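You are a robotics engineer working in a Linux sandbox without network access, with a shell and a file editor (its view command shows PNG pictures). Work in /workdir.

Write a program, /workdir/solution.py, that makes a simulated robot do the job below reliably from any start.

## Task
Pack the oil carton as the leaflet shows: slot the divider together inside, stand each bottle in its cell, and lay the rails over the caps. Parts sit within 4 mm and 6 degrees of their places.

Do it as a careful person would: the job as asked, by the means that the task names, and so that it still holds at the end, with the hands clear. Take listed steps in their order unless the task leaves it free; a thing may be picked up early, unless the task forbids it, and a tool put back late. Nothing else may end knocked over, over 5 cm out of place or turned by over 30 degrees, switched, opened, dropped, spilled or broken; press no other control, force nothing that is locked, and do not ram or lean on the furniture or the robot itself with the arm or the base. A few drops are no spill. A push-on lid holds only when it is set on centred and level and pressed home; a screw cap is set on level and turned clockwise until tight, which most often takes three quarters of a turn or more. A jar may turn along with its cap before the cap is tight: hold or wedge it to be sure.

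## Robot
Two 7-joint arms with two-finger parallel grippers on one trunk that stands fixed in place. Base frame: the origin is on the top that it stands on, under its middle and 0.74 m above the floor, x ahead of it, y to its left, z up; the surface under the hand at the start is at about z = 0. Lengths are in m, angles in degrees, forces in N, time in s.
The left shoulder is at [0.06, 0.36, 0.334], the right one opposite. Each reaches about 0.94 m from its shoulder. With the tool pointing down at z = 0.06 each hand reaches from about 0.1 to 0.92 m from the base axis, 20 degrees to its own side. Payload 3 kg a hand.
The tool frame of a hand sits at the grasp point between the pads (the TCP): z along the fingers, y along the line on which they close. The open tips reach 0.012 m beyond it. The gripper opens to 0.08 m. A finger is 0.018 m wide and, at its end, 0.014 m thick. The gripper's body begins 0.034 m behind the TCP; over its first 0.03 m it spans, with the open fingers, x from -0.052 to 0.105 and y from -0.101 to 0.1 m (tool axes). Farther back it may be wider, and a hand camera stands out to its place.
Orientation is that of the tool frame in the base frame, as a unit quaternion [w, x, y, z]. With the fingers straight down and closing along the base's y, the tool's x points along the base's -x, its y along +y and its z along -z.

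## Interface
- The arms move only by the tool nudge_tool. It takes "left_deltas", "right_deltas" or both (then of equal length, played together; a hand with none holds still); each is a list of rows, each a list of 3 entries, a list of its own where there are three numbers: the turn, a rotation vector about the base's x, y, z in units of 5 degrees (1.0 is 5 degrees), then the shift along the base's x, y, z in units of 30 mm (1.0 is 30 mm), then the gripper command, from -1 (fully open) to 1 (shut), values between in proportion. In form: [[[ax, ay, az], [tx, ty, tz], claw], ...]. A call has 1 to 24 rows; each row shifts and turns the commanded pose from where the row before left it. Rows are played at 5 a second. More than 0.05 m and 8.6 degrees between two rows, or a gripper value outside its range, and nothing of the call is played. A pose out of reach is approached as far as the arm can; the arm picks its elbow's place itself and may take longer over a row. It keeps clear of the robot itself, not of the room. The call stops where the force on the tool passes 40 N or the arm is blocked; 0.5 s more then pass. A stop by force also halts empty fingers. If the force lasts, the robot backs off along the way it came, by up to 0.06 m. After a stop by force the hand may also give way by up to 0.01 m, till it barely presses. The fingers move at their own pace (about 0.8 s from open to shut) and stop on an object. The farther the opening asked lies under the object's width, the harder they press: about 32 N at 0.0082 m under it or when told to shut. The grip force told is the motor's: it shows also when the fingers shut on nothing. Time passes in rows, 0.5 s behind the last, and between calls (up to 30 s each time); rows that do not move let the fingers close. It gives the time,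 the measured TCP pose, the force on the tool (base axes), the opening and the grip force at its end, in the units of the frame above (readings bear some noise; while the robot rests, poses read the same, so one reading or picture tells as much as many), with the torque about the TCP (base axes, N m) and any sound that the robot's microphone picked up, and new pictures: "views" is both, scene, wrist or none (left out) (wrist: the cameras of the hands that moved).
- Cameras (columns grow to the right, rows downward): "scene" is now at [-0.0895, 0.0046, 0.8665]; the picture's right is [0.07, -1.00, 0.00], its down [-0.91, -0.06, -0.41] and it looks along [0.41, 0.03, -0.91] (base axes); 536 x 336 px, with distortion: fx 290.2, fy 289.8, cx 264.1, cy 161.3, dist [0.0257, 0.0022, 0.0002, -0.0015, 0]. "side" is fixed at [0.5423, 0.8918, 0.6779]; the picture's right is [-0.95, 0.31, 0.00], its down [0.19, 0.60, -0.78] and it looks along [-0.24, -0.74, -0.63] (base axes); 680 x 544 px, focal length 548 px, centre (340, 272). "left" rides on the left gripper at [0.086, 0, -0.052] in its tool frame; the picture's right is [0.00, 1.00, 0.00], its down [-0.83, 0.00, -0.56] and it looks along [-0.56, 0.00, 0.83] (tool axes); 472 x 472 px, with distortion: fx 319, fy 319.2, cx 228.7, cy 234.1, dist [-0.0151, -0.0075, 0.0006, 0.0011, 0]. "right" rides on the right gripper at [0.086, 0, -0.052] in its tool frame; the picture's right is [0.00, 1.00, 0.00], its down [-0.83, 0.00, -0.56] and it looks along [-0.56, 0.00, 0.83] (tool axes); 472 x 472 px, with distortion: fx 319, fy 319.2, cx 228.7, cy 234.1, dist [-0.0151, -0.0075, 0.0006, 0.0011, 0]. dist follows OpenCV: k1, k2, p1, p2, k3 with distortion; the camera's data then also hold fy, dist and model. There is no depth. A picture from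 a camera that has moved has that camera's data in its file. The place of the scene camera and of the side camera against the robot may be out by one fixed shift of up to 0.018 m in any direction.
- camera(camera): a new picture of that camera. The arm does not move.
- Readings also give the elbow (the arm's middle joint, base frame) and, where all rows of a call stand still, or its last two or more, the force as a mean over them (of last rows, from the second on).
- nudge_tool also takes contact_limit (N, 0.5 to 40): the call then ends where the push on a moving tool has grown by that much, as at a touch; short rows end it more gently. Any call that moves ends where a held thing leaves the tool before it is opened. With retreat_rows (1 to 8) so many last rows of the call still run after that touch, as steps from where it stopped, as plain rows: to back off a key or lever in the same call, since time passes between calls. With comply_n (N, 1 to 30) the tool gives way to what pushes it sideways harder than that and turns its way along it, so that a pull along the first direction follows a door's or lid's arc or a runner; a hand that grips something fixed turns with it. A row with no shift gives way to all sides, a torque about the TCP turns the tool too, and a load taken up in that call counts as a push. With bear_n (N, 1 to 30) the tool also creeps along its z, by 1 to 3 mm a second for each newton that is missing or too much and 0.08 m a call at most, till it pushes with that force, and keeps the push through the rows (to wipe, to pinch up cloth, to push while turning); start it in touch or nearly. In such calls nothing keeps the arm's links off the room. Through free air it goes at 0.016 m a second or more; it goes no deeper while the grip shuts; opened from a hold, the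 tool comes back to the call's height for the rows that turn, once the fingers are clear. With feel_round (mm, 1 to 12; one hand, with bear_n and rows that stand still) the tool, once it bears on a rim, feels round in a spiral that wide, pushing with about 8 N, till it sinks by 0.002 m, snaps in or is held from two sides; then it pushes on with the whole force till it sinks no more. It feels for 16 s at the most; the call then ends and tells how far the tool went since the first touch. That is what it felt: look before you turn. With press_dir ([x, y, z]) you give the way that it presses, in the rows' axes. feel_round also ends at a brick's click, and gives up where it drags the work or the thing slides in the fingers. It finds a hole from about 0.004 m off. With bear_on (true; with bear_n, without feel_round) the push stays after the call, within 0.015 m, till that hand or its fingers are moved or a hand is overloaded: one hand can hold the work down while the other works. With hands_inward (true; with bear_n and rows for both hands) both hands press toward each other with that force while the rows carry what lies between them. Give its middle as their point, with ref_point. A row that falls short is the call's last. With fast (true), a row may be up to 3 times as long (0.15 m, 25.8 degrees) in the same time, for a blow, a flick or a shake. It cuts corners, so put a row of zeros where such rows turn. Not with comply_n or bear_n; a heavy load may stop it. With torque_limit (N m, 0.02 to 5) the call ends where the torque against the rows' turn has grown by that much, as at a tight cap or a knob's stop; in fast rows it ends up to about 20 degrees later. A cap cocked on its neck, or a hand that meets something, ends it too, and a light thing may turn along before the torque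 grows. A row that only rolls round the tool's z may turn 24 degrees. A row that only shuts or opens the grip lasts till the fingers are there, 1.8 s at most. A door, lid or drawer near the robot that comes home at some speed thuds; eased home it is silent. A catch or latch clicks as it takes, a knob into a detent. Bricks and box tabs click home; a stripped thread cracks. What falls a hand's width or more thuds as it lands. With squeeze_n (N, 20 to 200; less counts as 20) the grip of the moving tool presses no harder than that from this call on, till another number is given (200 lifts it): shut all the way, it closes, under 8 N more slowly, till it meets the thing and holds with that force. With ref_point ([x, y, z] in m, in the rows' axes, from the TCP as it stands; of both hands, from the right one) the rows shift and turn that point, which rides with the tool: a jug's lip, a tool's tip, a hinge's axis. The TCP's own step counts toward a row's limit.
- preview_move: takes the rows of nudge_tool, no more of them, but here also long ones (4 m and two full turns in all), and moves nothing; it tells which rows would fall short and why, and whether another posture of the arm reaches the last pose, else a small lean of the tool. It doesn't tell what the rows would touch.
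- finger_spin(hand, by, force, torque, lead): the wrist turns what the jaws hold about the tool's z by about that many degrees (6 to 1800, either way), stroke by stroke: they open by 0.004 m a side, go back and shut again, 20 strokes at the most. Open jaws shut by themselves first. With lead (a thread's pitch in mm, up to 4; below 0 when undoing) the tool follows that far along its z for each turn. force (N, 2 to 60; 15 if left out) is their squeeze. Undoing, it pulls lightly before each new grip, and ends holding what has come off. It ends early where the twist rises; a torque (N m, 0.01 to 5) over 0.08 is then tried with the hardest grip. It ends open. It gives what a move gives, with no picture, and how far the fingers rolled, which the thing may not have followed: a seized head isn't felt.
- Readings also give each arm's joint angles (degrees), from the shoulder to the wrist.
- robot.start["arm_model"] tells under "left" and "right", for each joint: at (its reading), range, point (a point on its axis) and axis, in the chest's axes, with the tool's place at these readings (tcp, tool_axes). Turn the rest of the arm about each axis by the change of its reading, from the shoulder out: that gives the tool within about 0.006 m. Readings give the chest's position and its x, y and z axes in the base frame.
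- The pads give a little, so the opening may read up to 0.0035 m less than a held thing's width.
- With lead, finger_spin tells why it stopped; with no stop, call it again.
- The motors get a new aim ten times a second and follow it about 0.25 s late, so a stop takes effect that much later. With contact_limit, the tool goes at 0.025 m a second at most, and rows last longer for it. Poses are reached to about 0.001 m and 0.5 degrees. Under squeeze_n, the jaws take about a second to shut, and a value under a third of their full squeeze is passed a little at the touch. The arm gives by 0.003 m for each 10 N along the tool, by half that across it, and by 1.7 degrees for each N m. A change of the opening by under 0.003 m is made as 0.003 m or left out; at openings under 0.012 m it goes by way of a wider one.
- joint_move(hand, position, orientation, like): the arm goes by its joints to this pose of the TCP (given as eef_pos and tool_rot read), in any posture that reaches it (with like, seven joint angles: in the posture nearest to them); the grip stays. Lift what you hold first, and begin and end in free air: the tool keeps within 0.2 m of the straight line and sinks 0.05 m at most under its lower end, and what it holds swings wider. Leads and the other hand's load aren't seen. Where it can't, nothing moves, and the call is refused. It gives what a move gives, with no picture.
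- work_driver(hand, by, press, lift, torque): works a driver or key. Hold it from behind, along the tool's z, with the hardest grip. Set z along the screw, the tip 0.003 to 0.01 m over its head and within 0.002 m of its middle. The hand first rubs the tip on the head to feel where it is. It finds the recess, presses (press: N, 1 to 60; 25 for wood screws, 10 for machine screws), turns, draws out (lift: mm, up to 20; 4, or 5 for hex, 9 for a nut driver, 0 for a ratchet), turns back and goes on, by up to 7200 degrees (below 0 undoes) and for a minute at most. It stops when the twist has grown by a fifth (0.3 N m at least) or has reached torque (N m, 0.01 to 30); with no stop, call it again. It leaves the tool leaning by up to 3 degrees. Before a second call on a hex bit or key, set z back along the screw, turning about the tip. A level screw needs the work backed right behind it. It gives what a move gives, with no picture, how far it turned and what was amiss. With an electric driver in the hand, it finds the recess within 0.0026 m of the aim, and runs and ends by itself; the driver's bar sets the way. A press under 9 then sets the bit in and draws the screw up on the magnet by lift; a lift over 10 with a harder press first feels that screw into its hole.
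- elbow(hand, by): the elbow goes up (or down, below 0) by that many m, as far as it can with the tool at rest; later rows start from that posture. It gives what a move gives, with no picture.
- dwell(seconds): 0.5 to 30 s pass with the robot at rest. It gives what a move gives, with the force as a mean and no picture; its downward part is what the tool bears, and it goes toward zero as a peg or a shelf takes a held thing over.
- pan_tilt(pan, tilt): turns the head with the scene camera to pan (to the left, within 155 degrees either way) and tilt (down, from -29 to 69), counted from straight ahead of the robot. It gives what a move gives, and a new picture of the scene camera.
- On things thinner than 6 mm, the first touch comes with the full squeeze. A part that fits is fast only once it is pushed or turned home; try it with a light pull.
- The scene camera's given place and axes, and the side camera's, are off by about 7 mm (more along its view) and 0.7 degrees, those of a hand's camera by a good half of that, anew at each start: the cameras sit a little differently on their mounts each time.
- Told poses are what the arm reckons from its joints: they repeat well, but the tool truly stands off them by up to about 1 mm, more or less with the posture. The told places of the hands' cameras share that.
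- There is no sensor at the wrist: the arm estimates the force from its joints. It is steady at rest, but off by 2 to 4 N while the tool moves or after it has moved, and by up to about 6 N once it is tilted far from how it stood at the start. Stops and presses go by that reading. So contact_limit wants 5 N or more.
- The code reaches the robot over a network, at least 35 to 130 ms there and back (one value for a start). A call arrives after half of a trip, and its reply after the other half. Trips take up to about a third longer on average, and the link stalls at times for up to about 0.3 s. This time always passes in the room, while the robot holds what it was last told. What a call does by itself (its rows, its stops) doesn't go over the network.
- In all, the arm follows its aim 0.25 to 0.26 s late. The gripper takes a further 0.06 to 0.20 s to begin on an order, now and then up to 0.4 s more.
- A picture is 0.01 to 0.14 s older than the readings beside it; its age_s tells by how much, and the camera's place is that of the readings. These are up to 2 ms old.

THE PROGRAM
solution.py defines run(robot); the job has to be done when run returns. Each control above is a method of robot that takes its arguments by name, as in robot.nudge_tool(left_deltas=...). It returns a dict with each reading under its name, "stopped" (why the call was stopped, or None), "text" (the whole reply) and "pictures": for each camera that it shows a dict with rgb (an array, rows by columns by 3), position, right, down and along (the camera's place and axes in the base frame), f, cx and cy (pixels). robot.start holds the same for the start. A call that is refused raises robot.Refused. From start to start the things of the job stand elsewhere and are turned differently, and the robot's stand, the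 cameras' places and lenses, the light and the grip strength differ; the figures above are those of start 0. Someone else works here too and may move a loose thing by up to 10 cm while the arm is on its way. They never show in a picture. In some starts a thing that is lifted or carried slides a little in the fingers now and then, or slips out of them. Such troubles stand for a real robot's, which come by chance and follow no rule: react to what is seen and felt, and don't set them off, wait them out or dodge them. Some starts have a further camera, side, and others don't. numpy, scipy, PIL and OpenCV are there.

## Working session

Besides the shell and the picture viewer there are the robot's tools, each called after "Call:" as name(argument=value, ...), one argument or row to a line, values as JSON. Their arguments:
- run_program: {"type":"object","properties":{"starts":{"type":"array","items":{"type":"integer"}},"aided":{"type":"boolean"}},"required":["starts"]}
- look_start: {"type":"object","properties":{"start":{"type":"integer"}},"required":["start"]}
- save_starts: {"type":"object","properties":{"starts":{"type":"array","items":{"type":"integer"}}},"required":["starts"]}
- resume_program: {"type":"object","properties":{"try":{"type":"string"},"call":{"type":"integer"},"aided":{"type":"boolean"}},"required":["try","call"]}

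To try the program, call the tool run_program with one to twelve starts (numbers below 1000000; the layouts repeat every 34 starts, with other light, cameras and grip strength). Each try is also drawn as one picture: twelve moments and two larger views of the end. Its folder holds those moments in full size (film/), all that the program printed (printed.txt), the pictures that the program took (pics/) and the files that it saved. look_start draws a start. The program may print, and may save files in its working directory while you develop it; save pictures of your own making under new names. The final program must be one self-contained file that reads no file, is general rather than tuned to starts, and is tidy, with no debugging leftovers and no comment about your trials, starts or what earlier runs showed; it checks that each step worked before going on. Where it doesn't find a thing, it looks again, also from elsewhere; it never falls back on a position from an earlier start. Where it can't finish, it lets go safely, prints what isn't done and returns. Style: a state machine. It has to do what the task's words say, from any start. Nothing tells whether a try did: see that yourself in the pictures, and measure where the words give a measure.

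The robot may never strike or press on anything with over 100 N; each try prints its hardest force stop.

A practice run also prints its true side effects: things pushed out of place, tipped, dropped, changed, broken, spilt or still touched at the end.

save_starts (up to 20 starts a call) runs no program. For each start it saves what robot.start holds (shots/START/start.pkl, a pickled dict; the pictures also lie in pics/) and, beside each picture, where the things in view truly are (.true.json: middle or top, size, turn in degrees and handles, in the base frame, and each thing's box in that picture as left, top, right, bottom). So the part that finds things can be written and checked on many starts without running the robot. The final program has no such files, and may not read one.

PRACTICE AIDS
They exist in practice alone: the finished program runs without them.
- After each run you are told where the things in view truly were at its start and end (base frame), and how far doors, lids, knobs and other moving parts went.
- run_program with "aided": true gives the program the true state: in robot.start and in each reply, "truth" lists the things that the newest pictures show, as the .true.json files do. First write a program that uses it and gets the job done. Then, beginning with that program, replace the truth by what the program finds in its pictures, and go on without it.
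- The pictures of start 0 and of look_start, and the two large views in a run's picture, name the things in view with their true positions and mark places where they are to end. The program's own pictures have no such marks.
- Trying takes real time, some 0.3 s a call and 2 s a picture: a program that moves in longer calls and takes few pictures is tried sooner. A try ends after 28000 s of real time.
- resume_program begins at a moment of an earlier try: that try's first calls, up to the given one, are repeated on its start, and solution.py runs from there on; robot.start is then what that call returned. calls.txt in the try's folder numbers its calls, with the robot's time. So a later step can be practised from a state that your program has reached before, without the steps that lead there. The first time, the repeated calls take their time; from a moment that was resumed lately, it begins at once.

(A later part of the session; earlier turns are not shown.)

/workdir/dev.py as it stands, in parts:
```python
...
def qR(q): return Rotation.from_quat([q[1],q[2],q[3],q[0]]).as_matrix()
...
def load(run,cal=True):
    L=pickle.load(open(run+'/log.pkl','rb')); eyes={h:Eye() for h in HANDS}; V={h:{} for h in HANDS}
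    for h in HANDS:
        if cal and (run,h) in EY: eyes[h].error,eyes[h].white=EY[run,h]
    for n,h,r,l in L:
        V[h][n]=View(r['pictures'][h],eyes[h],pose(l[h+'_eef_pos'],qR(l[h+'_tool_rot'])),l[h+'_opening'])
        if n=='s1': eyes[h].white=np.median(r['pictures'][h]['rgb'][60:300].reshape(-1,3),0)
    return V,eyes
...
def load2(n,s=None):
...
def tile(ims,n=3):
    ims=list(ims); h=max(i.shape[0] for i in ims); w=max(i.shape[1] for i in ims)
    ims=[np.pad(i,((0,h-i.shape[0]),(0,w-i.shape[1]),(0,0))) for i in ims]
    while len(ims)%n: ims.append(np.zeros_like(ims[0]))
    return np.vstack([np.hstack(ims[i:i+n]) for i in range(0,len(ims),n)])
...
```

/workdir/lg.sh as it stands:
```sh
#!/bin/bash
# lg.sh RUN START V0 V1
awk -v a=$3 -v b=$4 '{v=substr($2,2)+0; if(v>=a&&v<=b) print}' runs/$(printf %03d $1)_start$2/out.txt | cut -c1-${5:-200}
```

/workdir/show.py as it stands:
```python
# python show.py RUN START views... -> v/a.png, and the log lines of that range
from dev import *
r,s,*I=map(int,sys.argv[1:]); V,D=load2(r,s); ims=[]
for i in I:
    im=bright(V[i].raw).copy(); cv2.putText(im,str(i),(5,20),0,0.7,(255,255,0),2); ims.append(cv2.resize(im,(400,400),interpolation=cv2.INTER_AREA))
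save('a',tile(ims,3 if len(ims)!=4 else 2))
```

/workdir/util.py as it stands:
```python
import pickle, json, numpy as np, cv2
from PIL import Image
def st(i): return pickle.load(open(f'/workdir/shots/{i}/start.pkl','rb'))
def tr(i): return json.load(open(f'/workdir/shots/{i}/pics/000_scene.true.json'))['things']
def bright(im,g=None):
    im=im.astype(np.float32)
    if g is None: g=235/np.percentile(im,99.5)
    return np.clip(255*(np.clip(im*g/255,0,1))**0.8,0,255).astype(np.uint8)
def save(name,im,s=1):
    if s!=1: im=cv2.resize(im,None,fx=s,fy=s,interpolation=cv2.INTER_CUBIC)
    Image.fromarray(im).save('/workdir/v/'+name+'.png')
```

View /workdir/v/a.png

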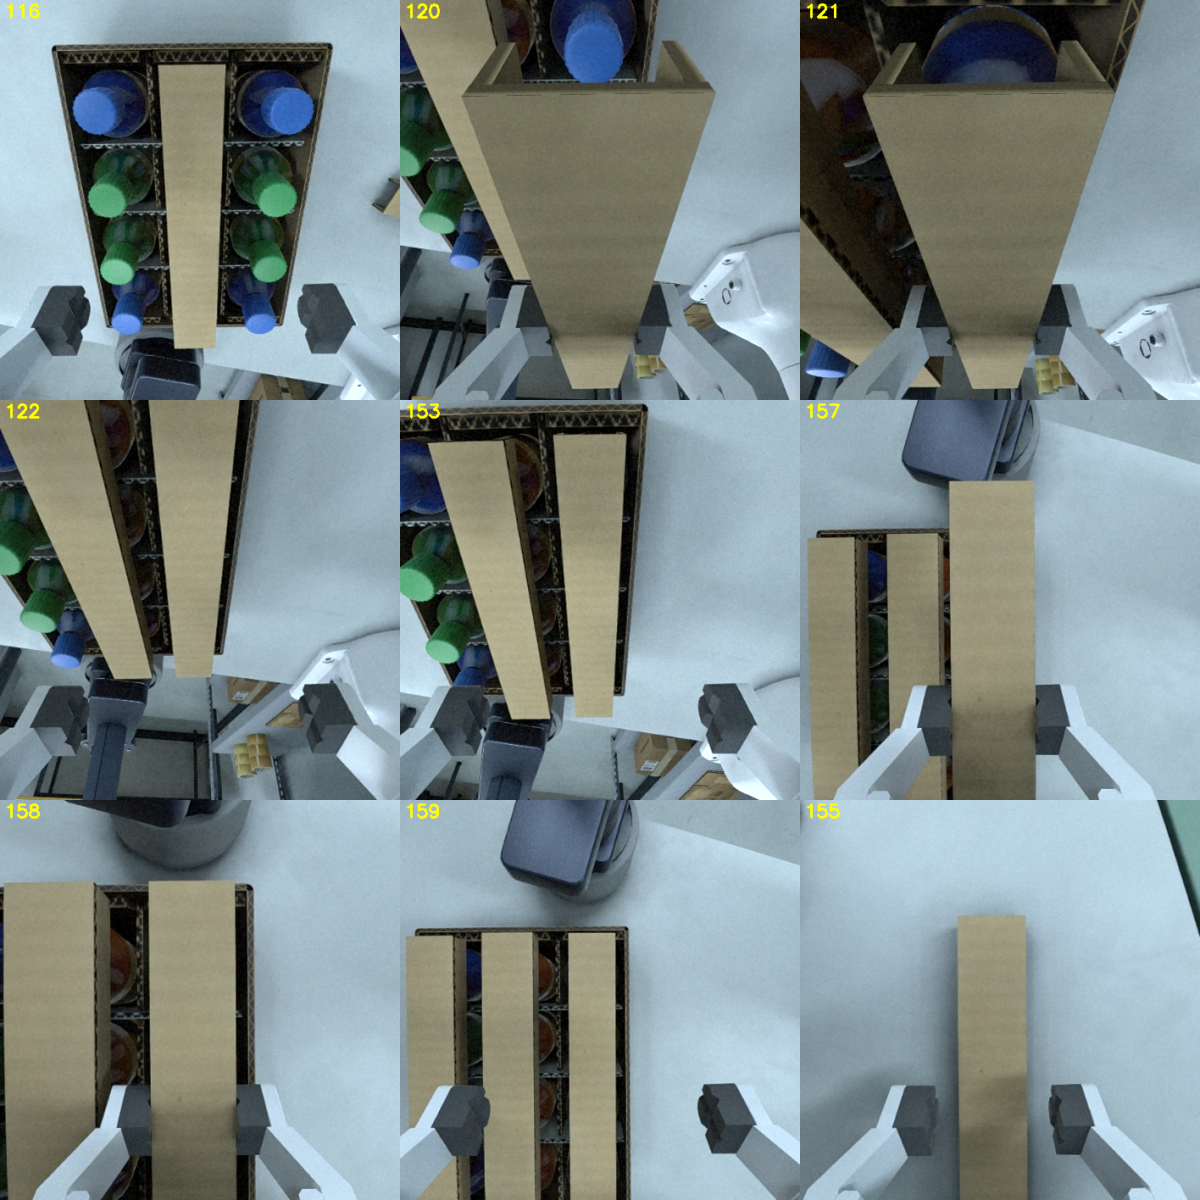

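```bash
cd /workdir && cat > t14.py <<'EOF'
from dev import *
rows=[]
for f in sorted(glob.glob('runs/01[234]*/dev.pkl')):
    D=pickle.load(open(f,'rb')); log=D['log']; s=f.split('/')[1]
    for i,(c,n,k,r) in enumerate(log):
        if k.get('squeeze_n')==20:
            h='left' if 'left_deltas' in k else 'right'
            T=qR(r[h+'_tool_rot']); tilt=np.degrees(np.arccos(-T[2,2]))*np.sign(T[2,0])
            seq=[]
            for c2,n2,k2,r2 in log[i:i+30]:
                if k2.get(h+'_deltas') and k2[h+'_deltas'][0][2]<0.9 and n2=='nudge_tool': break
                if h+'_opening' in r2 and n2!='camera': seq.append('%.1f/%.0f%s'%(r2[h+'_opening']*1000,r2[h+'_grasp_force'],'!' if r2.get('heard') else ''))
            rows.append((round(tilt),s[:3]+s[9:],h[0],'z%.1f'%(r[h+'_eef_pos'][2]*1000),' '.join(seq)))
for r in sorted(rows): print(*r)
EOF
python t14.py | awk 'NR%1==0' | cut -c1-120
```

```text
-12 013129 l z16.9 29.6/21 29.6/20 29.3/21 29.3/21 29.3/21 29.3/21
-12 014142 l z16.0 28.1/21 27.8/21 27.8/21 27.8/20 27.6/22 27.6/21
0 012108 l z15.8 29.5/17 29.5/16 29.5/17 29.5/17 29.5/17 29.5/16
0 012113 r z15.7 29.8/21 29.8/20 29.8/21 29.8/21 29.8/21 29.8/21 29.8/21 29.8/21 29.8/21 29.8/21 29.8/21 29.8/20 29.8/21
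0 012113 r z16.5 29.9/17 29.9/17 29.9/17 29.9/17 29.9/17 29.9/18 29.9/18 29.9/17 29.9/17 29.9/17 29.9/18 29.9/17 29.9/18
0 012118 l z16.4 29.3/19 29.3/19 29.3/20 29.3/19 29.3/19 29.3/19
0 013131 l z15.7 29.9/20 29.6/20 29.6/19 29.6/19 29.6/19 29.6/20
0 014164 r z16.6 29.8/18 29.8/18 29.8/18 29.8/17 29.8/18 29.8/18
10 012108 l z16.6 29.8/18 29.8/18 29.8/18 29.8/18 29.8/18 29.8/18
10 012110 l z16.4 29.3/16 29.3/16 29.3/17 29.3/17 29.3/16 29.3/17
10 012113 l z16.4 29.9/16 29.9/17 29.9/17 29.9/17 29.9/16 29.9/17 29.9/16
10 012115 l z16.3 29.3/17 28.7/17 28.7/18 28.7/17 28.7/18 28.7/18 28.7/18 28.7/18 28.7/18 28.7/17 28.7/18 28.7/18 28.7/1
10 012116 l z16.1 29.7/21 29.7/21 29.7/21 29.7/21 29.7/22 29.7/21
10 012117 r z16.3 29.0/20 29.0/20 29.0/20 29.0/20 29.0/20 29.0/20 29.0/20 29.0/19 29.0/19
10 012118 l z16.3 29.3/19 29.3/19 29.3/19 29.3/18 29.3/18 29.3/18
10 012119 l z16.7 28.8/18 28.8/18 28.8/18 28.8/18 28.8/18 28.8/18
10 012119 l z16.7 29.2/17 28.8/18 28.8/18 28.8/17 28.8/17 28.8/17
10 012119 l z16.9 29.2/18 29.2/18 29.2/17 29.2/18 29.2/17 29.2/18
10 012120 l z17.3 29.9/17 29.9/17 29.9/18 29.9/18 29.9/18 29.9/17
10 012121 l z16.4 30.0/16 30.0/16 30.0/16 30.0/16 30.0/16 30.0/17
10 012121 l z17.3 29.9/17 29.9/18 29.9/17 29.9/17 29.9/18 29.9/18
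10 012122 l z16.9 30.0/18 30.0/18 30.0/18 30.0/18 30.0/18 30.0/18 30.0/18
10 013123 l z15.4 30.0/19 30.0/19 30.0/19 30.0/20 30.0/19 30.0/19
10 013123 l z16.9 30.0/17 30.0/18 30.0/18 30.0/18 30.0/18 30.0/18
10 013123 l z17.1 30.0/18 30.0/18 30.0/18 30.0/18 30.0/18 30.0/18
10 013124 l z16.4 29.9/19 29.9/18 29.9/19 29.9/19 29.9/18 29.9/18
10 013126 l z16.5 29.6/19 29.6/19 29.6/19 29.6/19 29.6/19 29.6/19
10 013126 l z17.0 29.9/20 29.9/20 29.9/20 29.9/20 29.9/20 29.9/20 29.9/20
10 013126 r z15.9 29.1/16 29.1/16 29.1/16 29.1/17 29.1/18 29.1/16
10 013127 l z16.2 29.9/18 29.9/19 29.9/19 29.9/19 29.9/19 29.9/19
10 013127 r z16.1 30.0/18 30.0/17 30.0/18 30.0/17 30.0/18 30.0/18
10 013131 l z17.1 29.8/19 29.6/20 29.6/19 29.6/19 29.6/20 29.6/19 29.6/19
10 013131 r z16.5 29.6/21 29.6/20 29.4/20 29.4/21 29.4/20 29.4/20
10 013132 l z16.3 29.8/19 29.8/18 29.8/18 29.8/18 29.8/18 29.8/19
10 013132 r z16.7 29.2/19 28.8/18 28.8/18 28.8/18 28.8/17 28.8/17
10 013133 r z16.5 29.0/19 28.7/17 28.7/17 28.7/17 28.7/17 28.7/18
10 013134 l z15.9 28.8/20 28.8/20 28.8/20 28.8/20 28.4/20 28.4/20
10 014136 l z16.3 29.1/17 29.1/16 29.1/16 29.1/16 29.1/16 29.1/16 29.1/16
10 014136 l z17.2 29.4/16 29.4/16 29.4/16 29.4/16 29.4/16 29.4/16
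10 014137 l z16.6 29.0/20 29.0/20 29.0/20 29.0/20 29.0/20 28.8/20 28.8/20
10 014138 l z16.6 30.0/18 29.8/18 29.8/18 29.8/17 29.8/17 29.8/17 29.8/17
10 014138 l z17.1 29.0/20 29.0/20 29.0/20 29.0/20 29.0/19 29.0/20
10 014138 r z16.4 29.3/18 29.3/18 29.3/18 29.3/18 29.3/18 29.3/17 29.3/18
10 014142 l z15.9 29.5/21 29.5/21 29.5/22 29.5/20 29.4/21 29.4/21
10 014160 l z16.3 29.9/17 29.9/18 29.9/18 29.9/17 29.9/18 29.9/18 29.9/18
10 014160 l z16.6 29.9/18 29.9/19 29.9/19 29.9/19 29.9/19 29.9/19
10 014160 r z16.7 28.2/18 28.2/19 28.2/19 28.2/18 28.2/18 28.2/18
10 014161 l z16.0 30.0/18 30.0/18 30.0/18 30.0/18 30.0/18 30.0/19
10 014161 l z16.3 30.0/17 30.0/17 30.0/17 30.0/18 30.0/18 30.0/17
10 014162 l z16.6 28.8/18 28.8/18 28.8/18 28.8/18 28.8/18 28.8/18
10 014162 r z16.6 30.0/18 30.0/18 30.0/18 30.0/18 30.0/18 30.0/18
10 014164 l z16.4 30.0/17 30.0/18 30.0/17 30.0/17 30.0/17 30.0/17
10 014164 l z16.6 29.8/18 29.8/18 29.8/18 29.8/18 29.8/18 29.8/18
10 014164 l z16.9 29.8/17 18.3/0 0.0/3
10 014166 r z16.8 27.0/22! 26.6/22 0.0/15 0.0/15
10 014169 l z15.8 29.3/18 29.3/19 29.3/18 29.3/18 29.3/19
10 014169 l z16.8 29.2/20 29.2/20 29.2/20 29.2/20 29.2/20 29.2/20
10 014169 r z16.1 29.8/20 29.8/20 29.8/20 29.8/20 29.8/20 29.8/20
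20 012103 l z16.6 29.1/16 29.1/16 29.1/17 29.1/17 29.1/16 29.1/16 29.1/17
20 012110 l z15.6 29.9/19 29.9/18 29.9/19 29.9/19 29.9/19 29.9/19
20 012115 l z16.5 29.6/17 11.3/0 0.0/4
20 012115 l z16.9 29.6/17 29.3/18 29.3/17 29.3/18 29.3/17 29.3/18
20 012116 l z16.4 28.7/21 28.7/21 28.7/21 28.7/21 28.7/21 28.7/21 28.3/21 28.3/21
20 012117 l z16.1 29.9/17 29.6/20 29.3/20 29.3/20 29.3/20 29.3/20 29.3/20 29.3/19 29.3/20 29.3/20 29.3/20 29.3/20 29.3/1
20 012117 l z16.4 28.7/20 28.7/20 28.7/20 28.7/21 28.7/20 28.7/20 28.7/20 28.7/20 28.7/20 28.7/20 28.7/21 28.7/20 28.7/2
20 012117 l z16.6 29.6/19 29.6/19 29.6/19 29.6/19 29.6/19 29.6/19
20 012117 l z16.8 29.3/17 29.3/18 29.3/18 29.3/18 29.3/18 29.3/18 29.3/18
20 012117 l z17.0 29.3/18 29.3/18 29.3/18 29.3/18 29.3/18 29.3/18
20 012120 l z16.9 29.9/18 29.9/18 29.9/18 29.9/18 29.9/18 29.9/18 29.9/18 29.9/18 29.9/18 29.9/18 29.9/18 29.9/18 29.9/1
20 012122 r z16.0 29.5/19 28.6/18 28.6/18 28.6/18 28.6/18 28.6/18
20 013124 l z16.8 29.3/16 29.3/16 29.3/16 29.3/16 29.3/16 29.3/16
20 013124 r z16.4 29.5/16 29.5/16 29.5/16 29.5/16 29.5/16 29.5/16 29.5/15
20 013129 l z16.1 29.3/21 29.0/21 29.0/21 29.0/21 29.0/21 29.0/21
20 013129 l z16.4 29.3/20 29.3/20 29.3/21 29.3/20 29.3/20 29.3/20
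20 013133 l z16.1 29.0/17 29.0/17 29.0/18 29.0/17 29.0/17 29.0/17
20 013133 l z16.1 29.7/20 29.7/19 29.7/19 29.7/19 29.7/19 29.7/19
20 014137 l z16.6 28.0/18 28.0/18 27.8/17 28.0/18 27.8/17 27.8/17 27.8/17 27.8/18 27.8/18 28.0/17
20 014162 l z15.9 28.8/18 28.8/18 28.8/18 28.8/18 28.8/18 28.8/19
20 014166 l z16.1 28.9/22 28.5/22 28.5/22 28.5/23 28.5/22 28.5/23
28 013126 r z16.9 29.4/18 29.1/17 29.1/16 29.1/17 29.1/16
28 013127 l z16.8 30.0/18 30.0/18 30.0/17 30.0/17 30.0/18 30.0/18
28 013131 l z17.1 29.3/19 29.3/18 29.3/18 29.3/18 29.3/18 29.3/18
28 013132 r z16.5 29.6/17 29.6/17 29.6/17 29.6/17 29.6/17 29.6/17
28 013134 l z16.7 29.9/20 29.9/20 29.9/20 29.9/20 29.9/20 29.9/20
28 013134 r z16.3 29.2/20 28.8/20 28.8/20 28.8/20 28.8/20 28.8/20
28 014136 l z16.8 29.7/18 29.7/18 29.7/18 29.7/18 29.7/18 29.7/18 29.7/18
28 014137 l z16.8 29.9/20 29.9/20 29.9/20 29.9/20 29.9/20 29.9/20
28 014138 l z16.0 29.5/19 29.3/18 29.3/18 29.3/18 29.3/18 29.3/18 29.3/18
28 014159 l z16.7 29.7/18 29.7/18 29.7/18 29.7/17 29.7/18
28 014160 r z16.8 28.6/18 28.6/18 28.6/18 28.6/18 28.6/18
28 014161 l z16.8 30.0/17 30.0/17 30.0/17 30.0/17 30.0/17 30.0/17
30 012103 l z16.3 30.0/18 30.0/18 30.0/18 29.9/18 29.9/18 29.9/18
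30 012103 l z16.6 30.0/19 30.0/19 30.0/19 30.0/20 30.0/19 30.0/19
30 012108 l z16.5 28.2/18 28.2/18 28.2/19 28.2/18 28.2/18 28.2/19 28.2/18 28.2/18 28.2/19 28.2/18 28.2/19 28.2/18 28.2/1
30 012108 l z16.6 28.8/17 28.8/17 28.8/17 28.8/17 28.8/17 28.8/17 28.8/17
30 012110 r z16.4 29.6/17 29.6/17 29.6/17 29.6/17 29.6/17 29.6/17 29.6/17 29.6/17
30 012113 l z16.2 30.1/17 30.1/17 30.1/17 30.1/17 29.9/17 30.1/17
30 012113 l z17.0 29.9/17 29.9/17 29.9/16 29.9/17 29.9/16 29.9/17
30 012115 l z16.2 29.6/17 29.6/18 29.6/18 29.6/18 29.6/17 29.6/18 29.6/18 29.6/17 29.6/18 29.6/18 29.6/18 29.6/18 29.6/1
30 012115 l z16.3 29.3/18 29.3/18 29.3/18 29.3/18 29.3/18 29.3/18 29.3/18 29.3/18 29.3/18 29.3/18 29.3/18 29.3/17 29.3/1
30 012116 l z16.3 29.7/21 29.7/22 29.7/20 29.7/21 29.7/21 29.7/21
30 012118 l z16.5 29.5/18 29.5/18 29.5/18 29.5/18 29.5/18 29.5/18 29.4/18 29.4/18
30 012120 l z16.5 29.9/18 29.9/18 29.9/18 29.9/18 29.9/18 29.9/18
30 012121 r z16.9 29.6/15 29.6/16 29.6/15 29.6/16 29.6/16 29.6/15 29.6/15 29.6/16
30 012122 l z16.1 30.0/19 30.0/18 30.0/18 30.0/18 30.0/18 30.0/18 30.0/18 30.0/18 30.0/18 30.0/19 30.0/18 30.0/18 30.0/1
30 012122 l z17.0 30.0/18 30.0/18 30.0/18 30.0/17 30.0/18 30.0/18 30.0/18 30.0/18
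30 014137 l z98.3 27.8/20 27.7/20 27.7/21 27.7/20 27.7/20 27.5/20
34 014137 l z17.0 29.3/20 29.1/20 29.1/20 29.1/20 29.1/20
34 014142 l z16.4 27.4/21 27.1/21 27.1/21 27.1/20 26.8/21! 27.4/21
34 014169 l z16.7 29.9/20 29.9/20 29.9/20 29.9/21 29.9/20 29.9/20
45 014164 l z16.8 30.0/17 30.0/18 30.0/18 30.0/18 30.0/17
```

```bash
cd /workdir && ./lg.sh 14 147 62 83 180; python show.py 14 147 69 70 71 72 73 74 77 81 
```

```text
#235 v62 -- INSERT
#236 v63 shifts [0.23 0.18 0.14] 1.0
#236 v63 held 1.0 [0. 0. 0.] [0. 0. 0.] 21.4
#236 v63 carton True [1.15 0.6  0.3 ] 0.99 [1.19 0.62 0.32] 0.99 [0.1  0.09 0.07]
#238 v63 at seat [ 0.3  -0.86  0.57] [-0.   -0.37 -0.13]
#242 v64 carton True [ 0.19 -0.04  0.03] 0.99 [ 0.19 -0.04  0.03] 0.99 [0.09 0.08 0.07]
#242 v64 sight green 1.0 [ 0.51 -1.25  0.  ] [ 0.  0. -0.]
#242 v64 -- CHOOSE
#242 v64 plan green right 12.4 hold 0 [ 443.54 -249.47] [ 12.  -9.   4. 148.   1.  51.   0.] [0.38 0.18]
#242 v64 route left 2 [ 61.1 -30.8  17.9 165.7   3.8  62.7 -19.6] [-39.52 -39.01 -10.66 141.15  -6.86  77.45 -26.37]
#247 v65 sight green 1.0 [1.34 0.57 0.  ] [0. 0. 0.]
#249 v66 sight green 1.0 [0.47 0.11 0.  ] [0. 0. 0.]
#252 v66 grip [-0.14 -0.02  0.58] 0.0216
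#256 v67 -- SET_DOWN
#257 v68 shifts [0.05 0.03 0.07] 1.0
#257 v68 held 1.0 [0. 0. 0.] [0. 0. 0.] 21.6
#262 v68 -- CHOOSE
#262 v68 plan green left 10.8 hold 5 [375. 175.] [ 20.   7.   6. 129.   7.  88.   8.] slot
#262 v68 route right 2 [ 46.3  24.6  13.  103.7   1.6  59.1  42.9] [-39.27 -39.05 -10.91 141.14  -7.02  77.5  -26.24]
#267 v69 sight green 1.0 [ 0.63 -0.04  0.  ] [0. 0. 0.]
#269 v70 sight green 1.0 [-0.14 -0.24  0.  ] [0. 0. 0.]
#272 v70 grip [ 0.17  0.02 -1.11] 0.0212
#276 v71 -- INSERT
#277 v72 shifts [4.68 0.05 3.61] 0.83
#277 v72 held 0.83 [-4.64  0.04 -2.26] [0.04 3.55 0.01] 21.2
#277 v72 carton True [ 0.39  0.01 -0.12] 1.0 [ 0.41  0.01 -0.13] 1.0 [0.13 0.12 0.1 ]
#279 v72 at seat [-0.3  -0.5   0.61] [-0.21 -0.1   0.04]
#283 v73 carton False [-0.05  0.    0.01] 0.95 [-0.06  0.    0.01] 0.95 [ 0.85 19.98  0.24]
#285 v74 overlook [-0.38 -0.18  0.07] 1.0 [0.12 0.11 0.09]
#285 v74 sight green 0.9 [ 3.92 -0.22  0.  ] [ 0.  0. -0.]
#285 v74 BADLY SEATED
#285 v74 -- CHOOSE
#285 v74 plan green left 18.1 hold 1 [87.23 15.91] [ 70. -24.  18. 164.  11.  40. -88.] [0.38 0.2 ]
#285 v74 route left 2 [ 50.5 -20.3  12.9 151.2   4.2  82.9  -2.6] [ 69.94 -24.39  17.58 163.92  11.18  39.99 -87.6 ]
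#289 v75 sight green 1.0 [ 1.62 -0.47  0.  ] [0. 0. 0.]
#291 v76 sight green 0.98 [-0.14  0.13  0.  ] [0. 0. 0.]
#294 v76 grip [ 0.22 -0.08 -0.6 ] 0.0214
#298 v77 -- SET_DOWN
#299 v78 shifts [0.17 0.07 0.2 ] 0.94
#299 v78 held 0.94 [0. 0. 0.] [0. 0. 0.] 21.4
#304 v78 -- CHOOSE
#304 v78 plan orange left 10.4 hold 0 [303.99  22.38] [ 43.  -8.  14. 147.  -8.  47. -43.] [0.42 0.25]
#307 v79 sight orange 1.0 [ 0.9  -0.09  0.  ] [0. 0. 0.]
#309 v80 sight orange 0.92 [ 0.09 -0.19  0.  ] [0. 0. 0.]
#312 v80 grip [-1.   -0.35  0.33] 0.0216
#316 v81 -- SET_DOWN
#317 v82 shifts [0.47 0.11 0.57] 1.0
#317 v82 held 1.0 [0. 0. 0.] [0. 0. 0.] 21.6
#322 v82 -- CHOOSE
#322 v82 NO PLAN green 1
#322 v82 -- SURVEY
```

View /workdir/v/a.png

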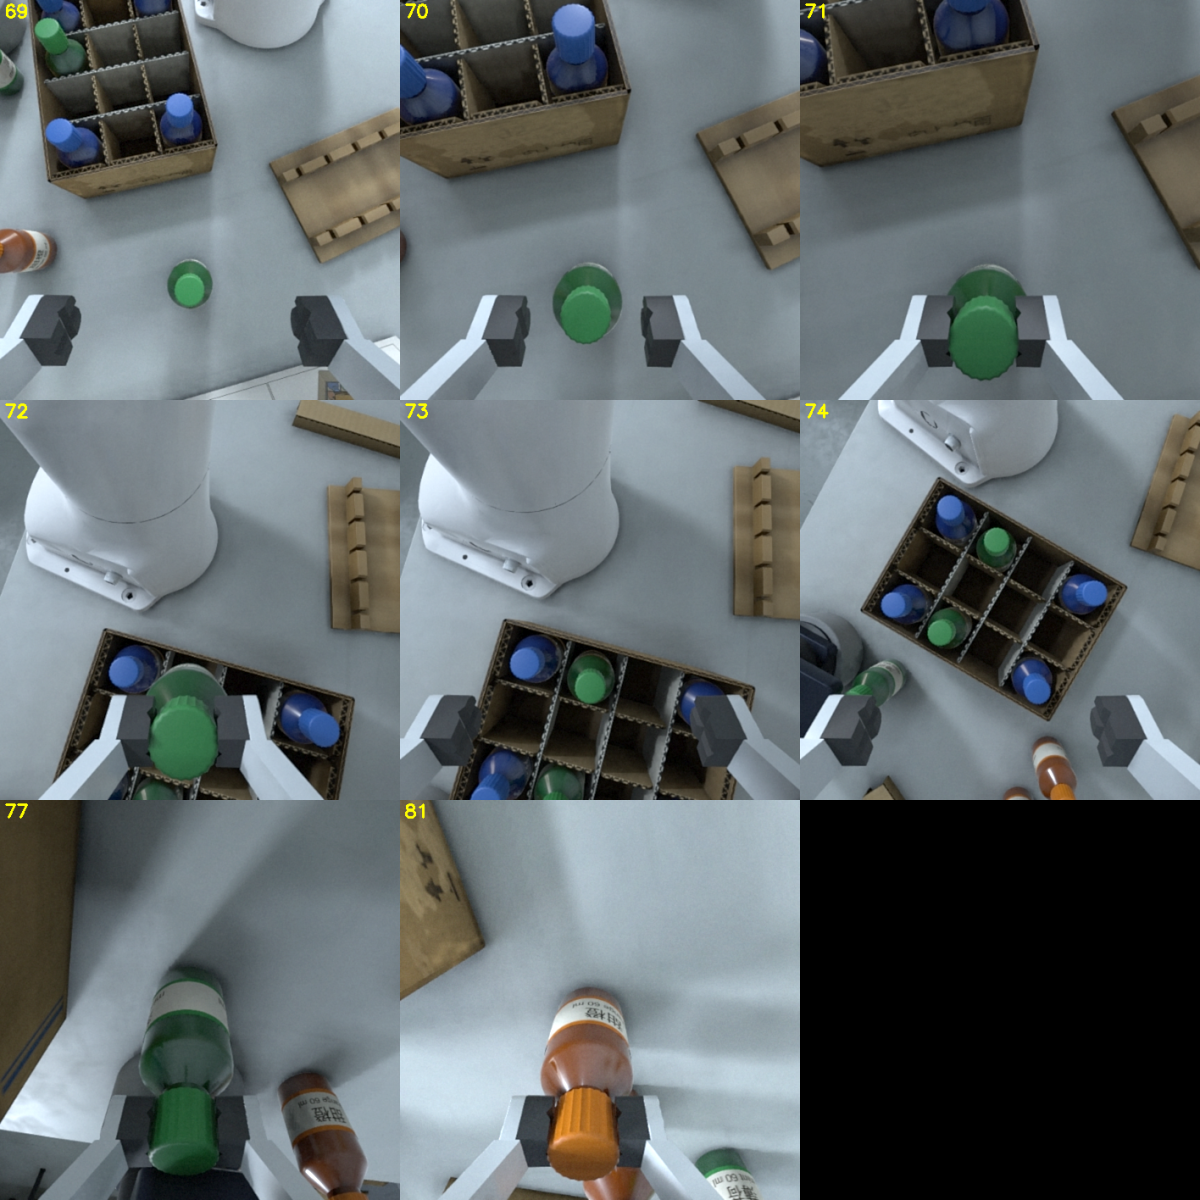

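```bash
cd /workdir && ./lg.sh 14 159 78 146 170 | grep -v -e route -e '-- ' -e find_carton -e shifts | cut -c1-150 | head -70; python show.py 14 159 81 82 83 84 85 94 109 121 158
```

```text
#254 v78 overlook [-0.29 -1.31  0.13] 0.93 [0.13 0.15 0.1 ]
#257 v79 held 0.93 [0. 0. 0.] [0. 0. 0.] 21.5
#257 v79 carton True [-0.4   0.13  0.07] 0.86 [-0.71  0.25 -0.02] 0.9 [0.45 0.44 0.27]
#259 v79 at seat [ 0.8  -0.5   0.54] [-0.12 -0.09  0.01]
#263 v80 carton True [ 0.01  0.32 -0.04] 0.97 [-0.06  0.49 -0.06] 0.97 [0.31 0.38 0.19]
#263 v80 sight blue 0.92 [ 1.09 -0.41  0.  ] [ 0.  0. -0.]
#263 v80 plan green right 2.3 hold 0 [ 537.64 -378.17] [ -2.   3.  -1. 133.   3.  54.  10.] slot
#267 v81 sight green 1.0 [-0.62  0.54  0.  ] [0. 0. 0.]
#269 v82 sight green 0.98 [ 0.41 -0.34  0.  ] [0. 0. 0.]
#272 v82 grip [0.02 0.15 0.31] 0.0215
#274 v83 NOTE nudge_tool {'stopped': 'stopped in row 6 (right hand): the held thing left the tool; the commanded pose is now the measured one', 'stopp
#274 v83 LOST green [ 537.3 -378.1  197.8] 0.0
#291 v91 survey [302.75  23.41  92.97] [354.47 252.25 -11.3 ] [0.5  0.01 2.27] 0.752 gggoooorrrr
#293 v92 overlook [-0.44  0.1   0.06] 0.92 [0.1  0.14 0.09]
#293 v92 search blue ('blue', np.True_)
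#293 v92 search blue ('blue', np.True_)
#293 v92 search blue ('blue', np.True_)
#293 v92 search blue ('blue', np.True_)
#293 v92 plan rail left 7.8 hold 25 [297.5 411.6] [ -3. -22.  -2. 165. -13.  63. -14.] [0.42 0.45]
#296 v93 sight rail 1.0 [0.04 0.76 0.  ] [ 0.    0.   -0.15]
#298 v94 sight rail -2.35 [-87.75   4.53   0.  ] [ 0.    0.   -2.46]
#313 v100 survey [302.76  23.39  92.99] [354.47 252.25 -11.3 ] [0.5  0.01 2.27] 0.752 ggggoooorrrr
#313 v100 plan rail left 11.3 hold 30 [236.19 404.24] [  2. -25.  -4. 168. -11.  65. -11.] [0.55 0.53]
#316 v101 sight rail 1.0 [-0.57  0.09  0.  ] [ 0.    0.   -0.36]
#318 v102 sight rail 1.0 [-0.95  0.26  0.  ] [ 0.  0. -0.]
#321 v102 grip [0.65 0.5  0.12] 0.0297
#326 v104 held 1.0 [0. 0. 0.] [0. 0. 0.] 29.7
#331 v104 plan green right 4.8 hold 0 [179.4   84.26] [ 56.  -0.  17. 138.   9.  50.  37.] [ 0.4  -0.32]
#336 v105 sight green 0.87 [0.57 0.21 0.  ] [0. 0. 0.]
#338 v106 sight green 1.0 [-0.03 -0.04  0.  ] [0. 0. 0.]
#341 v106 grip [-0.24  0.43  0.26] 0.0217
#346 v108 held 0.98 [0. 0. 0.] [0. 0. 0.] 21.7
#351 v108 plan green right 2.1 hold 0 [ 503.33 -311.52] [  5.  -1.   1. 139.   1.  52.   5.] slot
#354 v109 sight green 0.48 [0.43 6.3  0.  ] [0. 0. 0.]
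#368 v115 survey [303.04  23.68  92.98] [354.47 252.25 -11.3 ] [0.5  0.01 2.27] 0.752 ggggoooorrrr
#368 v115 plan green right 2.3 hold 0 [ 399.84 -324.36] [  4. -19.   1. 158.   2.  51.   4.] slot
#372 v116 sight green 1.0 [-0.76 -0.11  0.  ] [0. 0. 0.]
#374 v117 sight green 1.0 [ 0.13 -0.05  0.  ] [0. 0. 0.]
#377 v117 grip [-0.28  0.01 -0.15] 0.0215
#382 v119 held 0.96 [0. 0. 0.] [0. 0. 0.] 21.5
#382 v119 carton True [-0.8   0.26 -0.11] 1.0 [-0.88  0.26 -0.13] 1.0 [0.21 0.1  0.11]
#384 v119 at seat [0.77 0.81 1.29] [-0.24 -0.35 -0.2 ]
#388 v120 carton True [-0.09 -0.28 -0.02] 0.98 [-0.1  -0.28 -0.02] 0.98 [0.17 0.1  0.11]
#388 v120 sight green 1.0 [0.77 1.27 0.  ] [ 0.  0. -0.]
#388 v120 plan green right 4.4 hold 0 [ 504.33 -309.91] [  5.  -1.   1. 139.   1.  52.   5.] slot
#391 v121 sight green 0.46 [-0.59  5.37  0.  ] [0. 0. 0.]
#405 v127 survey [302.57  23.19  92.9 ] [354.47 252.25 -11.3 ] [0.5  0.01 2.27] 0.752 ggoooorrrr
#407 v128 overlook [-0.07  0.22  0.07] 0.97 [0.1  0.14 0.09]
#407 v128 search blue ('blue', np.True_)
#407 v128 search blue ('blue', np.True_)
#407 v128 search blue ('blue', np.True_)
#407 v128 search blue ('blue', np.True_)
#407 v128 search green ('green', np.True_)
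#407 v128 plan green left 7.2 hold 2 [  73.23 -168.23] [ 61.   2.  19. 139.  32.  37.  84.] slot
#410 v129 sight green 0.88 [-0.49 -0.78  0.  ] [0. 0. 0.]
#412 v130 sight green 0.83 [ 0.1  -0.06  0.  ] [0. 0. 0.]
#415 v130 grip [-0.23 -0.28  0.55] 0.0215
#420 v132 held 0.96 [0. 0. 0.] [0. 0. 0.] 21.5
#420 v132 carton False [-0.38 -0.19 -0.01] 0.81 [-0.83 -0.21  0.02] 0.94 [0.43 0.13 0.15]
#422 v133 overlook [-0.3  -0.1  -0.05] 0.97 [0.12 0.15 0.1 ]
#425 v134 held 0.98 [0. 0. 0.] [0. 0. 0.] 21.5
#425 v134 carton True [-0.2   0.13  0.02] 0.94 [-0.34  0.14  0.04] 0.94 [0.4  0.13 0.16]
#427 v134 at seat [-1.2  -0.29  1.42] [0.02 0.05 0.05]
#431 v135 carton True [ 0.17 -0.01  0.09] 1.0 [ 0.23 -0.    0.13] 0.97 [0.29 0.17 0.18]
#431 v135 sight green 0.75 [-0.39  0.1   0.  ] [0. 0. 0.]
#431 v135 plan green right 15.8 hold 8 [ 649.93 -246.23] [   1.   14.    7.  126.   67.   32. -109.] [ 0.42 -0.3 ]
#436 v136 sight green 0.96 [0.08 0.43 0.  ] [0. 0. 0.]
#438 v137 sight green 0.6 [0.87 1.99 0.  ] [0. 0. 0.]
#441 v137 grip [-0.97 -0.4   0.29] 0.0215
#446 v139 held 0.8 [0. 0. 0.] [0. 0. 0.] 21.5
```

View /workdir/v/a.png

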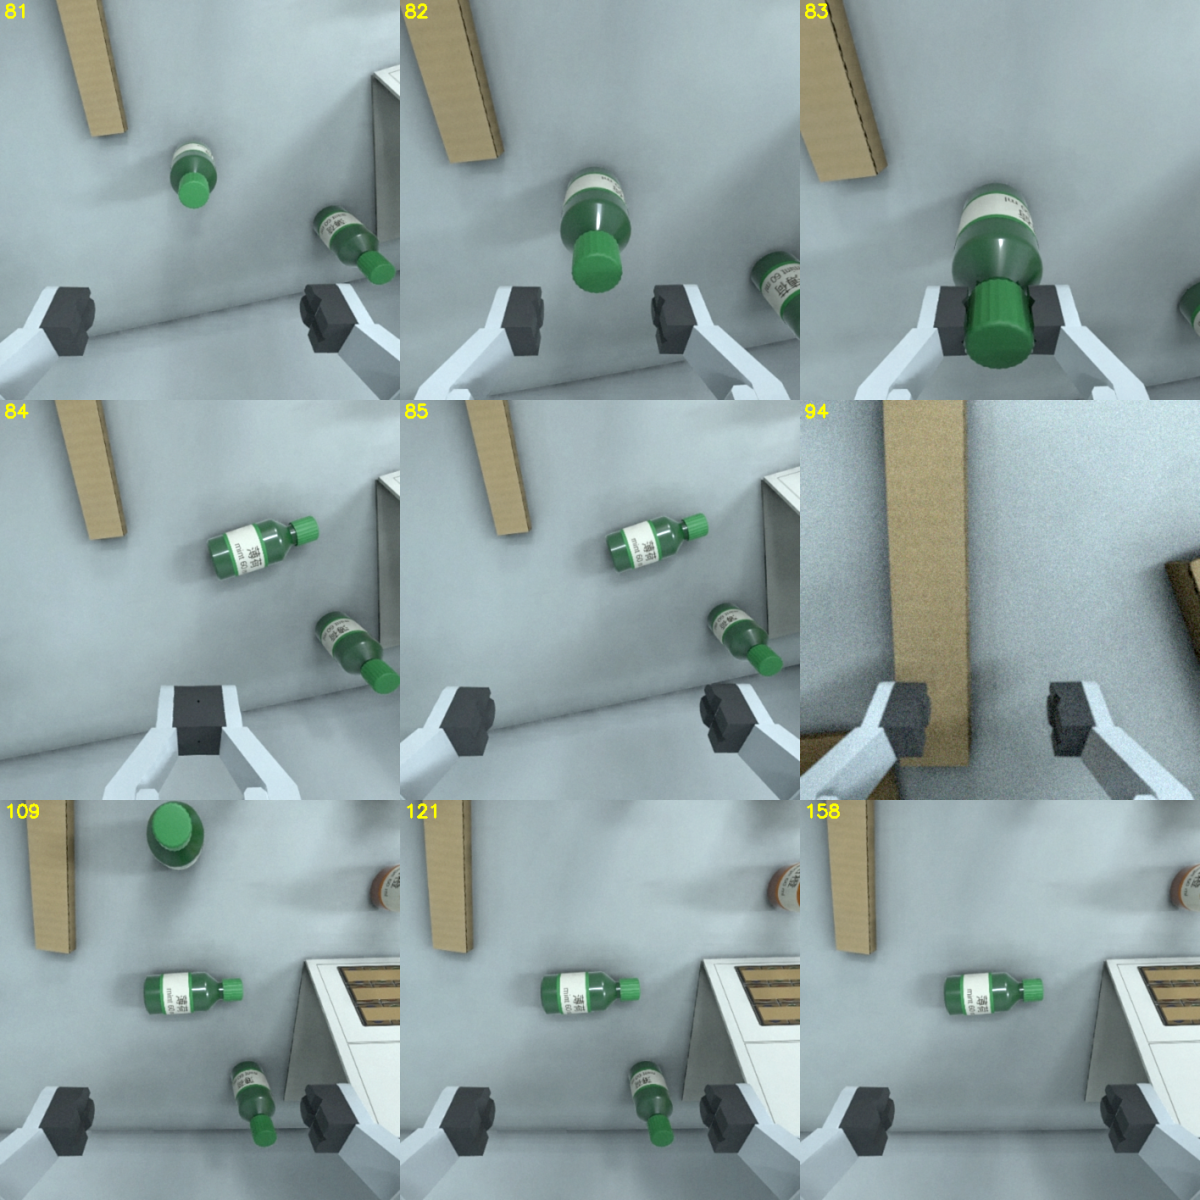

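```bash
cd /workdir && f() { ./lg.sh 14 $1 $2 $3 150 | grep -v -e route -e '-- ' -e find_carton -e carton; echo; }; f 137 106 118; f 138 76 83; f 164 132 136; f 136 143 150; python - <<'EOF'
from dev import *
ims=[]
for s,I in ((137,(109,110,112,113,114)),(138,(79,80)),(164,(135,136))):
    V,D=load2(14,s)
    for i in I:
        im=bright(V[i].raw).copy(); cv2.putText(im,'%d %d'%(s,i),(5,20),0,0.7,(255,255,0),2); ims.append(cv2.resize(im,(400,400),interpolation=cv2.INTER_AREA))
save('a',tile(ims,3))
EOF
```

```text
#402 v106 overlook [-0.35 -0.   -0.09] 1.0 [0.1  0.11 0.08]
#402 v106 sight blue 1.0 [-0.38  0.4   0.  ] [0. 0. 0.]
#402 v106 sight blue 0.92 [-1.42  1.46  0.  ] [0. 0. 0.]
#402 v106 sight blue 0.94 [ 0.44 -0.6   0.  ] [0. 0. 0.]
#402 v106 sight blue 0.75 [2.44 0.24 0.  ] [0. 0. 0.]
#402 v106 sight green 1.0 [-0.31  0.53  0.  ] [0. 0. 0.]
#402 v106 sight green 0.79 [0.09 0.87 0.  ] [0. 0. 0.]
#402 v106 sight green 0.87 [0.12 0.06 0.  ] [0. 0. 0.]
#402 v106 sight green 0.69 [1.07 1.07 0.  ] [0. 0. 0.]
#402 v106 sight orange 1.0 [-0.32  0.99  0.  ] [0. 0. 0.]
#402 v106 sight orange 1.0 [-1.15  0.24  0.  ] [0. 0. 0.]
#402 v106 sight orange 0.95 [0.78 0.05 0.  ] [0. 0. 0.]
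#402 v106 sight orange 0.85 [1.07 0.08 0.  ] [0. 0. 0.]
#402 v106 plan rail left 6.8 hold 16 [ 307.86 -336.87] [61. 54. 11. 57.  6. 83. 46.] slot
#405 v107 sight rail 1.0 [-0.62  0.17  0.  ] [ 0.    0.   -0.03]
#407 v108 sight rail 1.0 [ 0.18 -0.11  0.  ] [0.   0.   0.04]
#410 v108 grip [-0.17  0.28 -0.17] 0.028
#416 v110 shifts [27.6   0.25 62.86] 0.63
#416 v110 held 0.57 [-14.07  -0.07 -11.73] [-0.15 30.72 -0.27] 28.0
#420 v111 shifts [20.48  1.28 55.96] 0.64
#420 v111 held 0.66 [-12.43   0.12 -18.54] [-0.24 21.2  -0.61] 27.8
#423 v112 shifts [20.1   1.76 56.17] 0.76
#423 v112 held 0.78 [-12.61   0.35 -18.82] [-0.32 21.03 -0.87] 27.8
#423 v112 sight blue 0.96 [-0.26  0.09  0.  ] [0. 0. 0.]
#427 v113 shifts [20.34  2.09 56.33] 0.53
#427 v113 held 0.68 [-13.61  -0.22 -18.25] [-0.56 21.01 -1.45] 28.0
#427 v113 at seat [-0.65 -0.47  1.07] [-0.08 -0.05 -0.57]
#431 v114 sight rail 0.9 [78.93 -0.21 -5.6 ] [-0.3  -1.87 -0.26]
#431 v114 BADLY SEATED
#431 v114 plan rail left 10.0 hold 24 [151.08 127.13] [ 56. -21.  15. 164.   3.  67.  -7.] slot
#434 v115 sight rail 0.86 [-3.73 -0.2   0.  ] [0.   0.   0.44]
#436 v116 sight rail 0.86 [0.3  0.08 0.  ] [ 0.    0.   -0.03]
#439 v116 grip [ 0.06  0.14 -0.34] 0.0278
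#444 v118 shifts [0.02 0.2  0.02] 0.74
#444 v118 held 0.74 [0. 0. 0.] [0. 0. 0.] 27.7

#256 v76 survey [311.91  21.38  89.44] [418.38 233.63  -1.1 ] [0.53 0.02 0.17] 0.754 ggggoooorrrr
#256 v76 plan rail left 10.5 hold 30 [226.73 409.12] [ -9. -25.  -3. 167.  -4.  65.  -3.] [0.4  0.45]
#259 v77 sight rail 1.0 [ 0.64 -0.3   0.  ] [0.   0.   0.02]
#261 v78 sight rail 1.0 [0.41 0.12 0.  ] [0.   0.   0.04]
#264 v78 grip [-0.21 -0.53  0.45] 0.0295
#269 v80 shifts [25.19  1.59 78.22] 1.0
#269 v80 held 1.0 [ 13.08   0.59 -26.84] [  0.04 -30.41  -0.63] 29.3
#272 v81 shifts [25.96  1.73 76.87] 1.0
#272 v81 held 1.0 [ 12.32   0.58 -27.4 ] [  0.11 -30.76  -0.69] 29.3
#274 v81 NOTE nudge_tool {'stopped': "stopped in row 10 (left hand): the force on the tool changed by as much as was asked; the commanded pose now lie
#278 v81 plan green left 2.8 hold 0 [ 308.19 -146.34] [ 50.  17.  14. 115.  -1.  58.  19.] slot
#281 v82 sight green 1.0 [ 0.67 -0.02  0.  ] [0. 0. 0.]
#283 v83 sight green 1.0 [-0.21  0.37  0.  ] [0. 0. 0.]
#286 v83 grip [ 0.07 -0.25  0.21] 0.0215

#490 v132 shifts [0.11 0.15 0.95] 1.0
#490 v132 held 1.0 [0. 0. 0.] [0. 0. 0.] 30.0
#495 v132 plan rail left 4.6 hold 0 [450. 325.] [  4.  -9.   2. 153.  -6.  45. -20.] slot
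#498 v133 sight rail 1.0 [-0.98  0.28  0.  ] [ 0.    0.   -0.22]
#500 v134 sight rail 1.0 [-0.07  0.15  0.  ] [0.   0.   0.02]
#503 v134 grip [-0.15 -0.27 -0.43] 0.0298
#505 v135 NOTE nudge_tool {'stopped': 'stopped in row 4 (left hand): the held thing left the tool; the commanded pose is now the measured one', 'stopp
#505 v135 LOST rail [436.5 333.7  92.5] 0.0183

#492 v143 sight rail 1.0 [-0.71 -0.03  0.  ] [0.   0.   0.48]
#492 v143 plan rail left 6.1 hold 0 [336.24 518.75] [-15. -24. -17. 168. -27.  39. -60.] slot
#495 v144 sight rail 1.0 [-0.27 -0.51  0.  ] [0.   0.   0.08]
#497 v145 sight rail 1.0 [ 0.55 -0.25  0.  ] [0.   0.   0.09]
#500 v145 grip [-0.05 -0.24  0.2 ] 0.0291
#505 v147 shifts [ 2.45  1.04 18.33] 0.91
#505 v147 held 1.0 [-1.18 -0.05 -5.47] [-0.01  5.01 -0.06] 29.1
#508 v148 shifts [ 1.61  0.26 13.96] 0.95
#508 v148 held 0.95 [-1.24 -0.14 -5.75] [-0.02  5.21 -0.13] 29.1
#512 v149 shifts [ 1.65  0.6  14.27] 1.0
#512 v149 held 1.0 [-1.12 -0.1  -5.27] [-0.01  4.83 -0.09] 29.1
#512 v149 at seat [0.45 0.01 1.83] [-0.04 -0.24 -0.12]
#516 v150 sight rail 1.0 [ 0.46 -0.13  0.  ] [0.   0.   0.04]
#516 v150 plan rail left 10.9 hold 25 [ 265.85 -350.53] [61. 57. 13. 54. 14. 83. 59.] slot
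```

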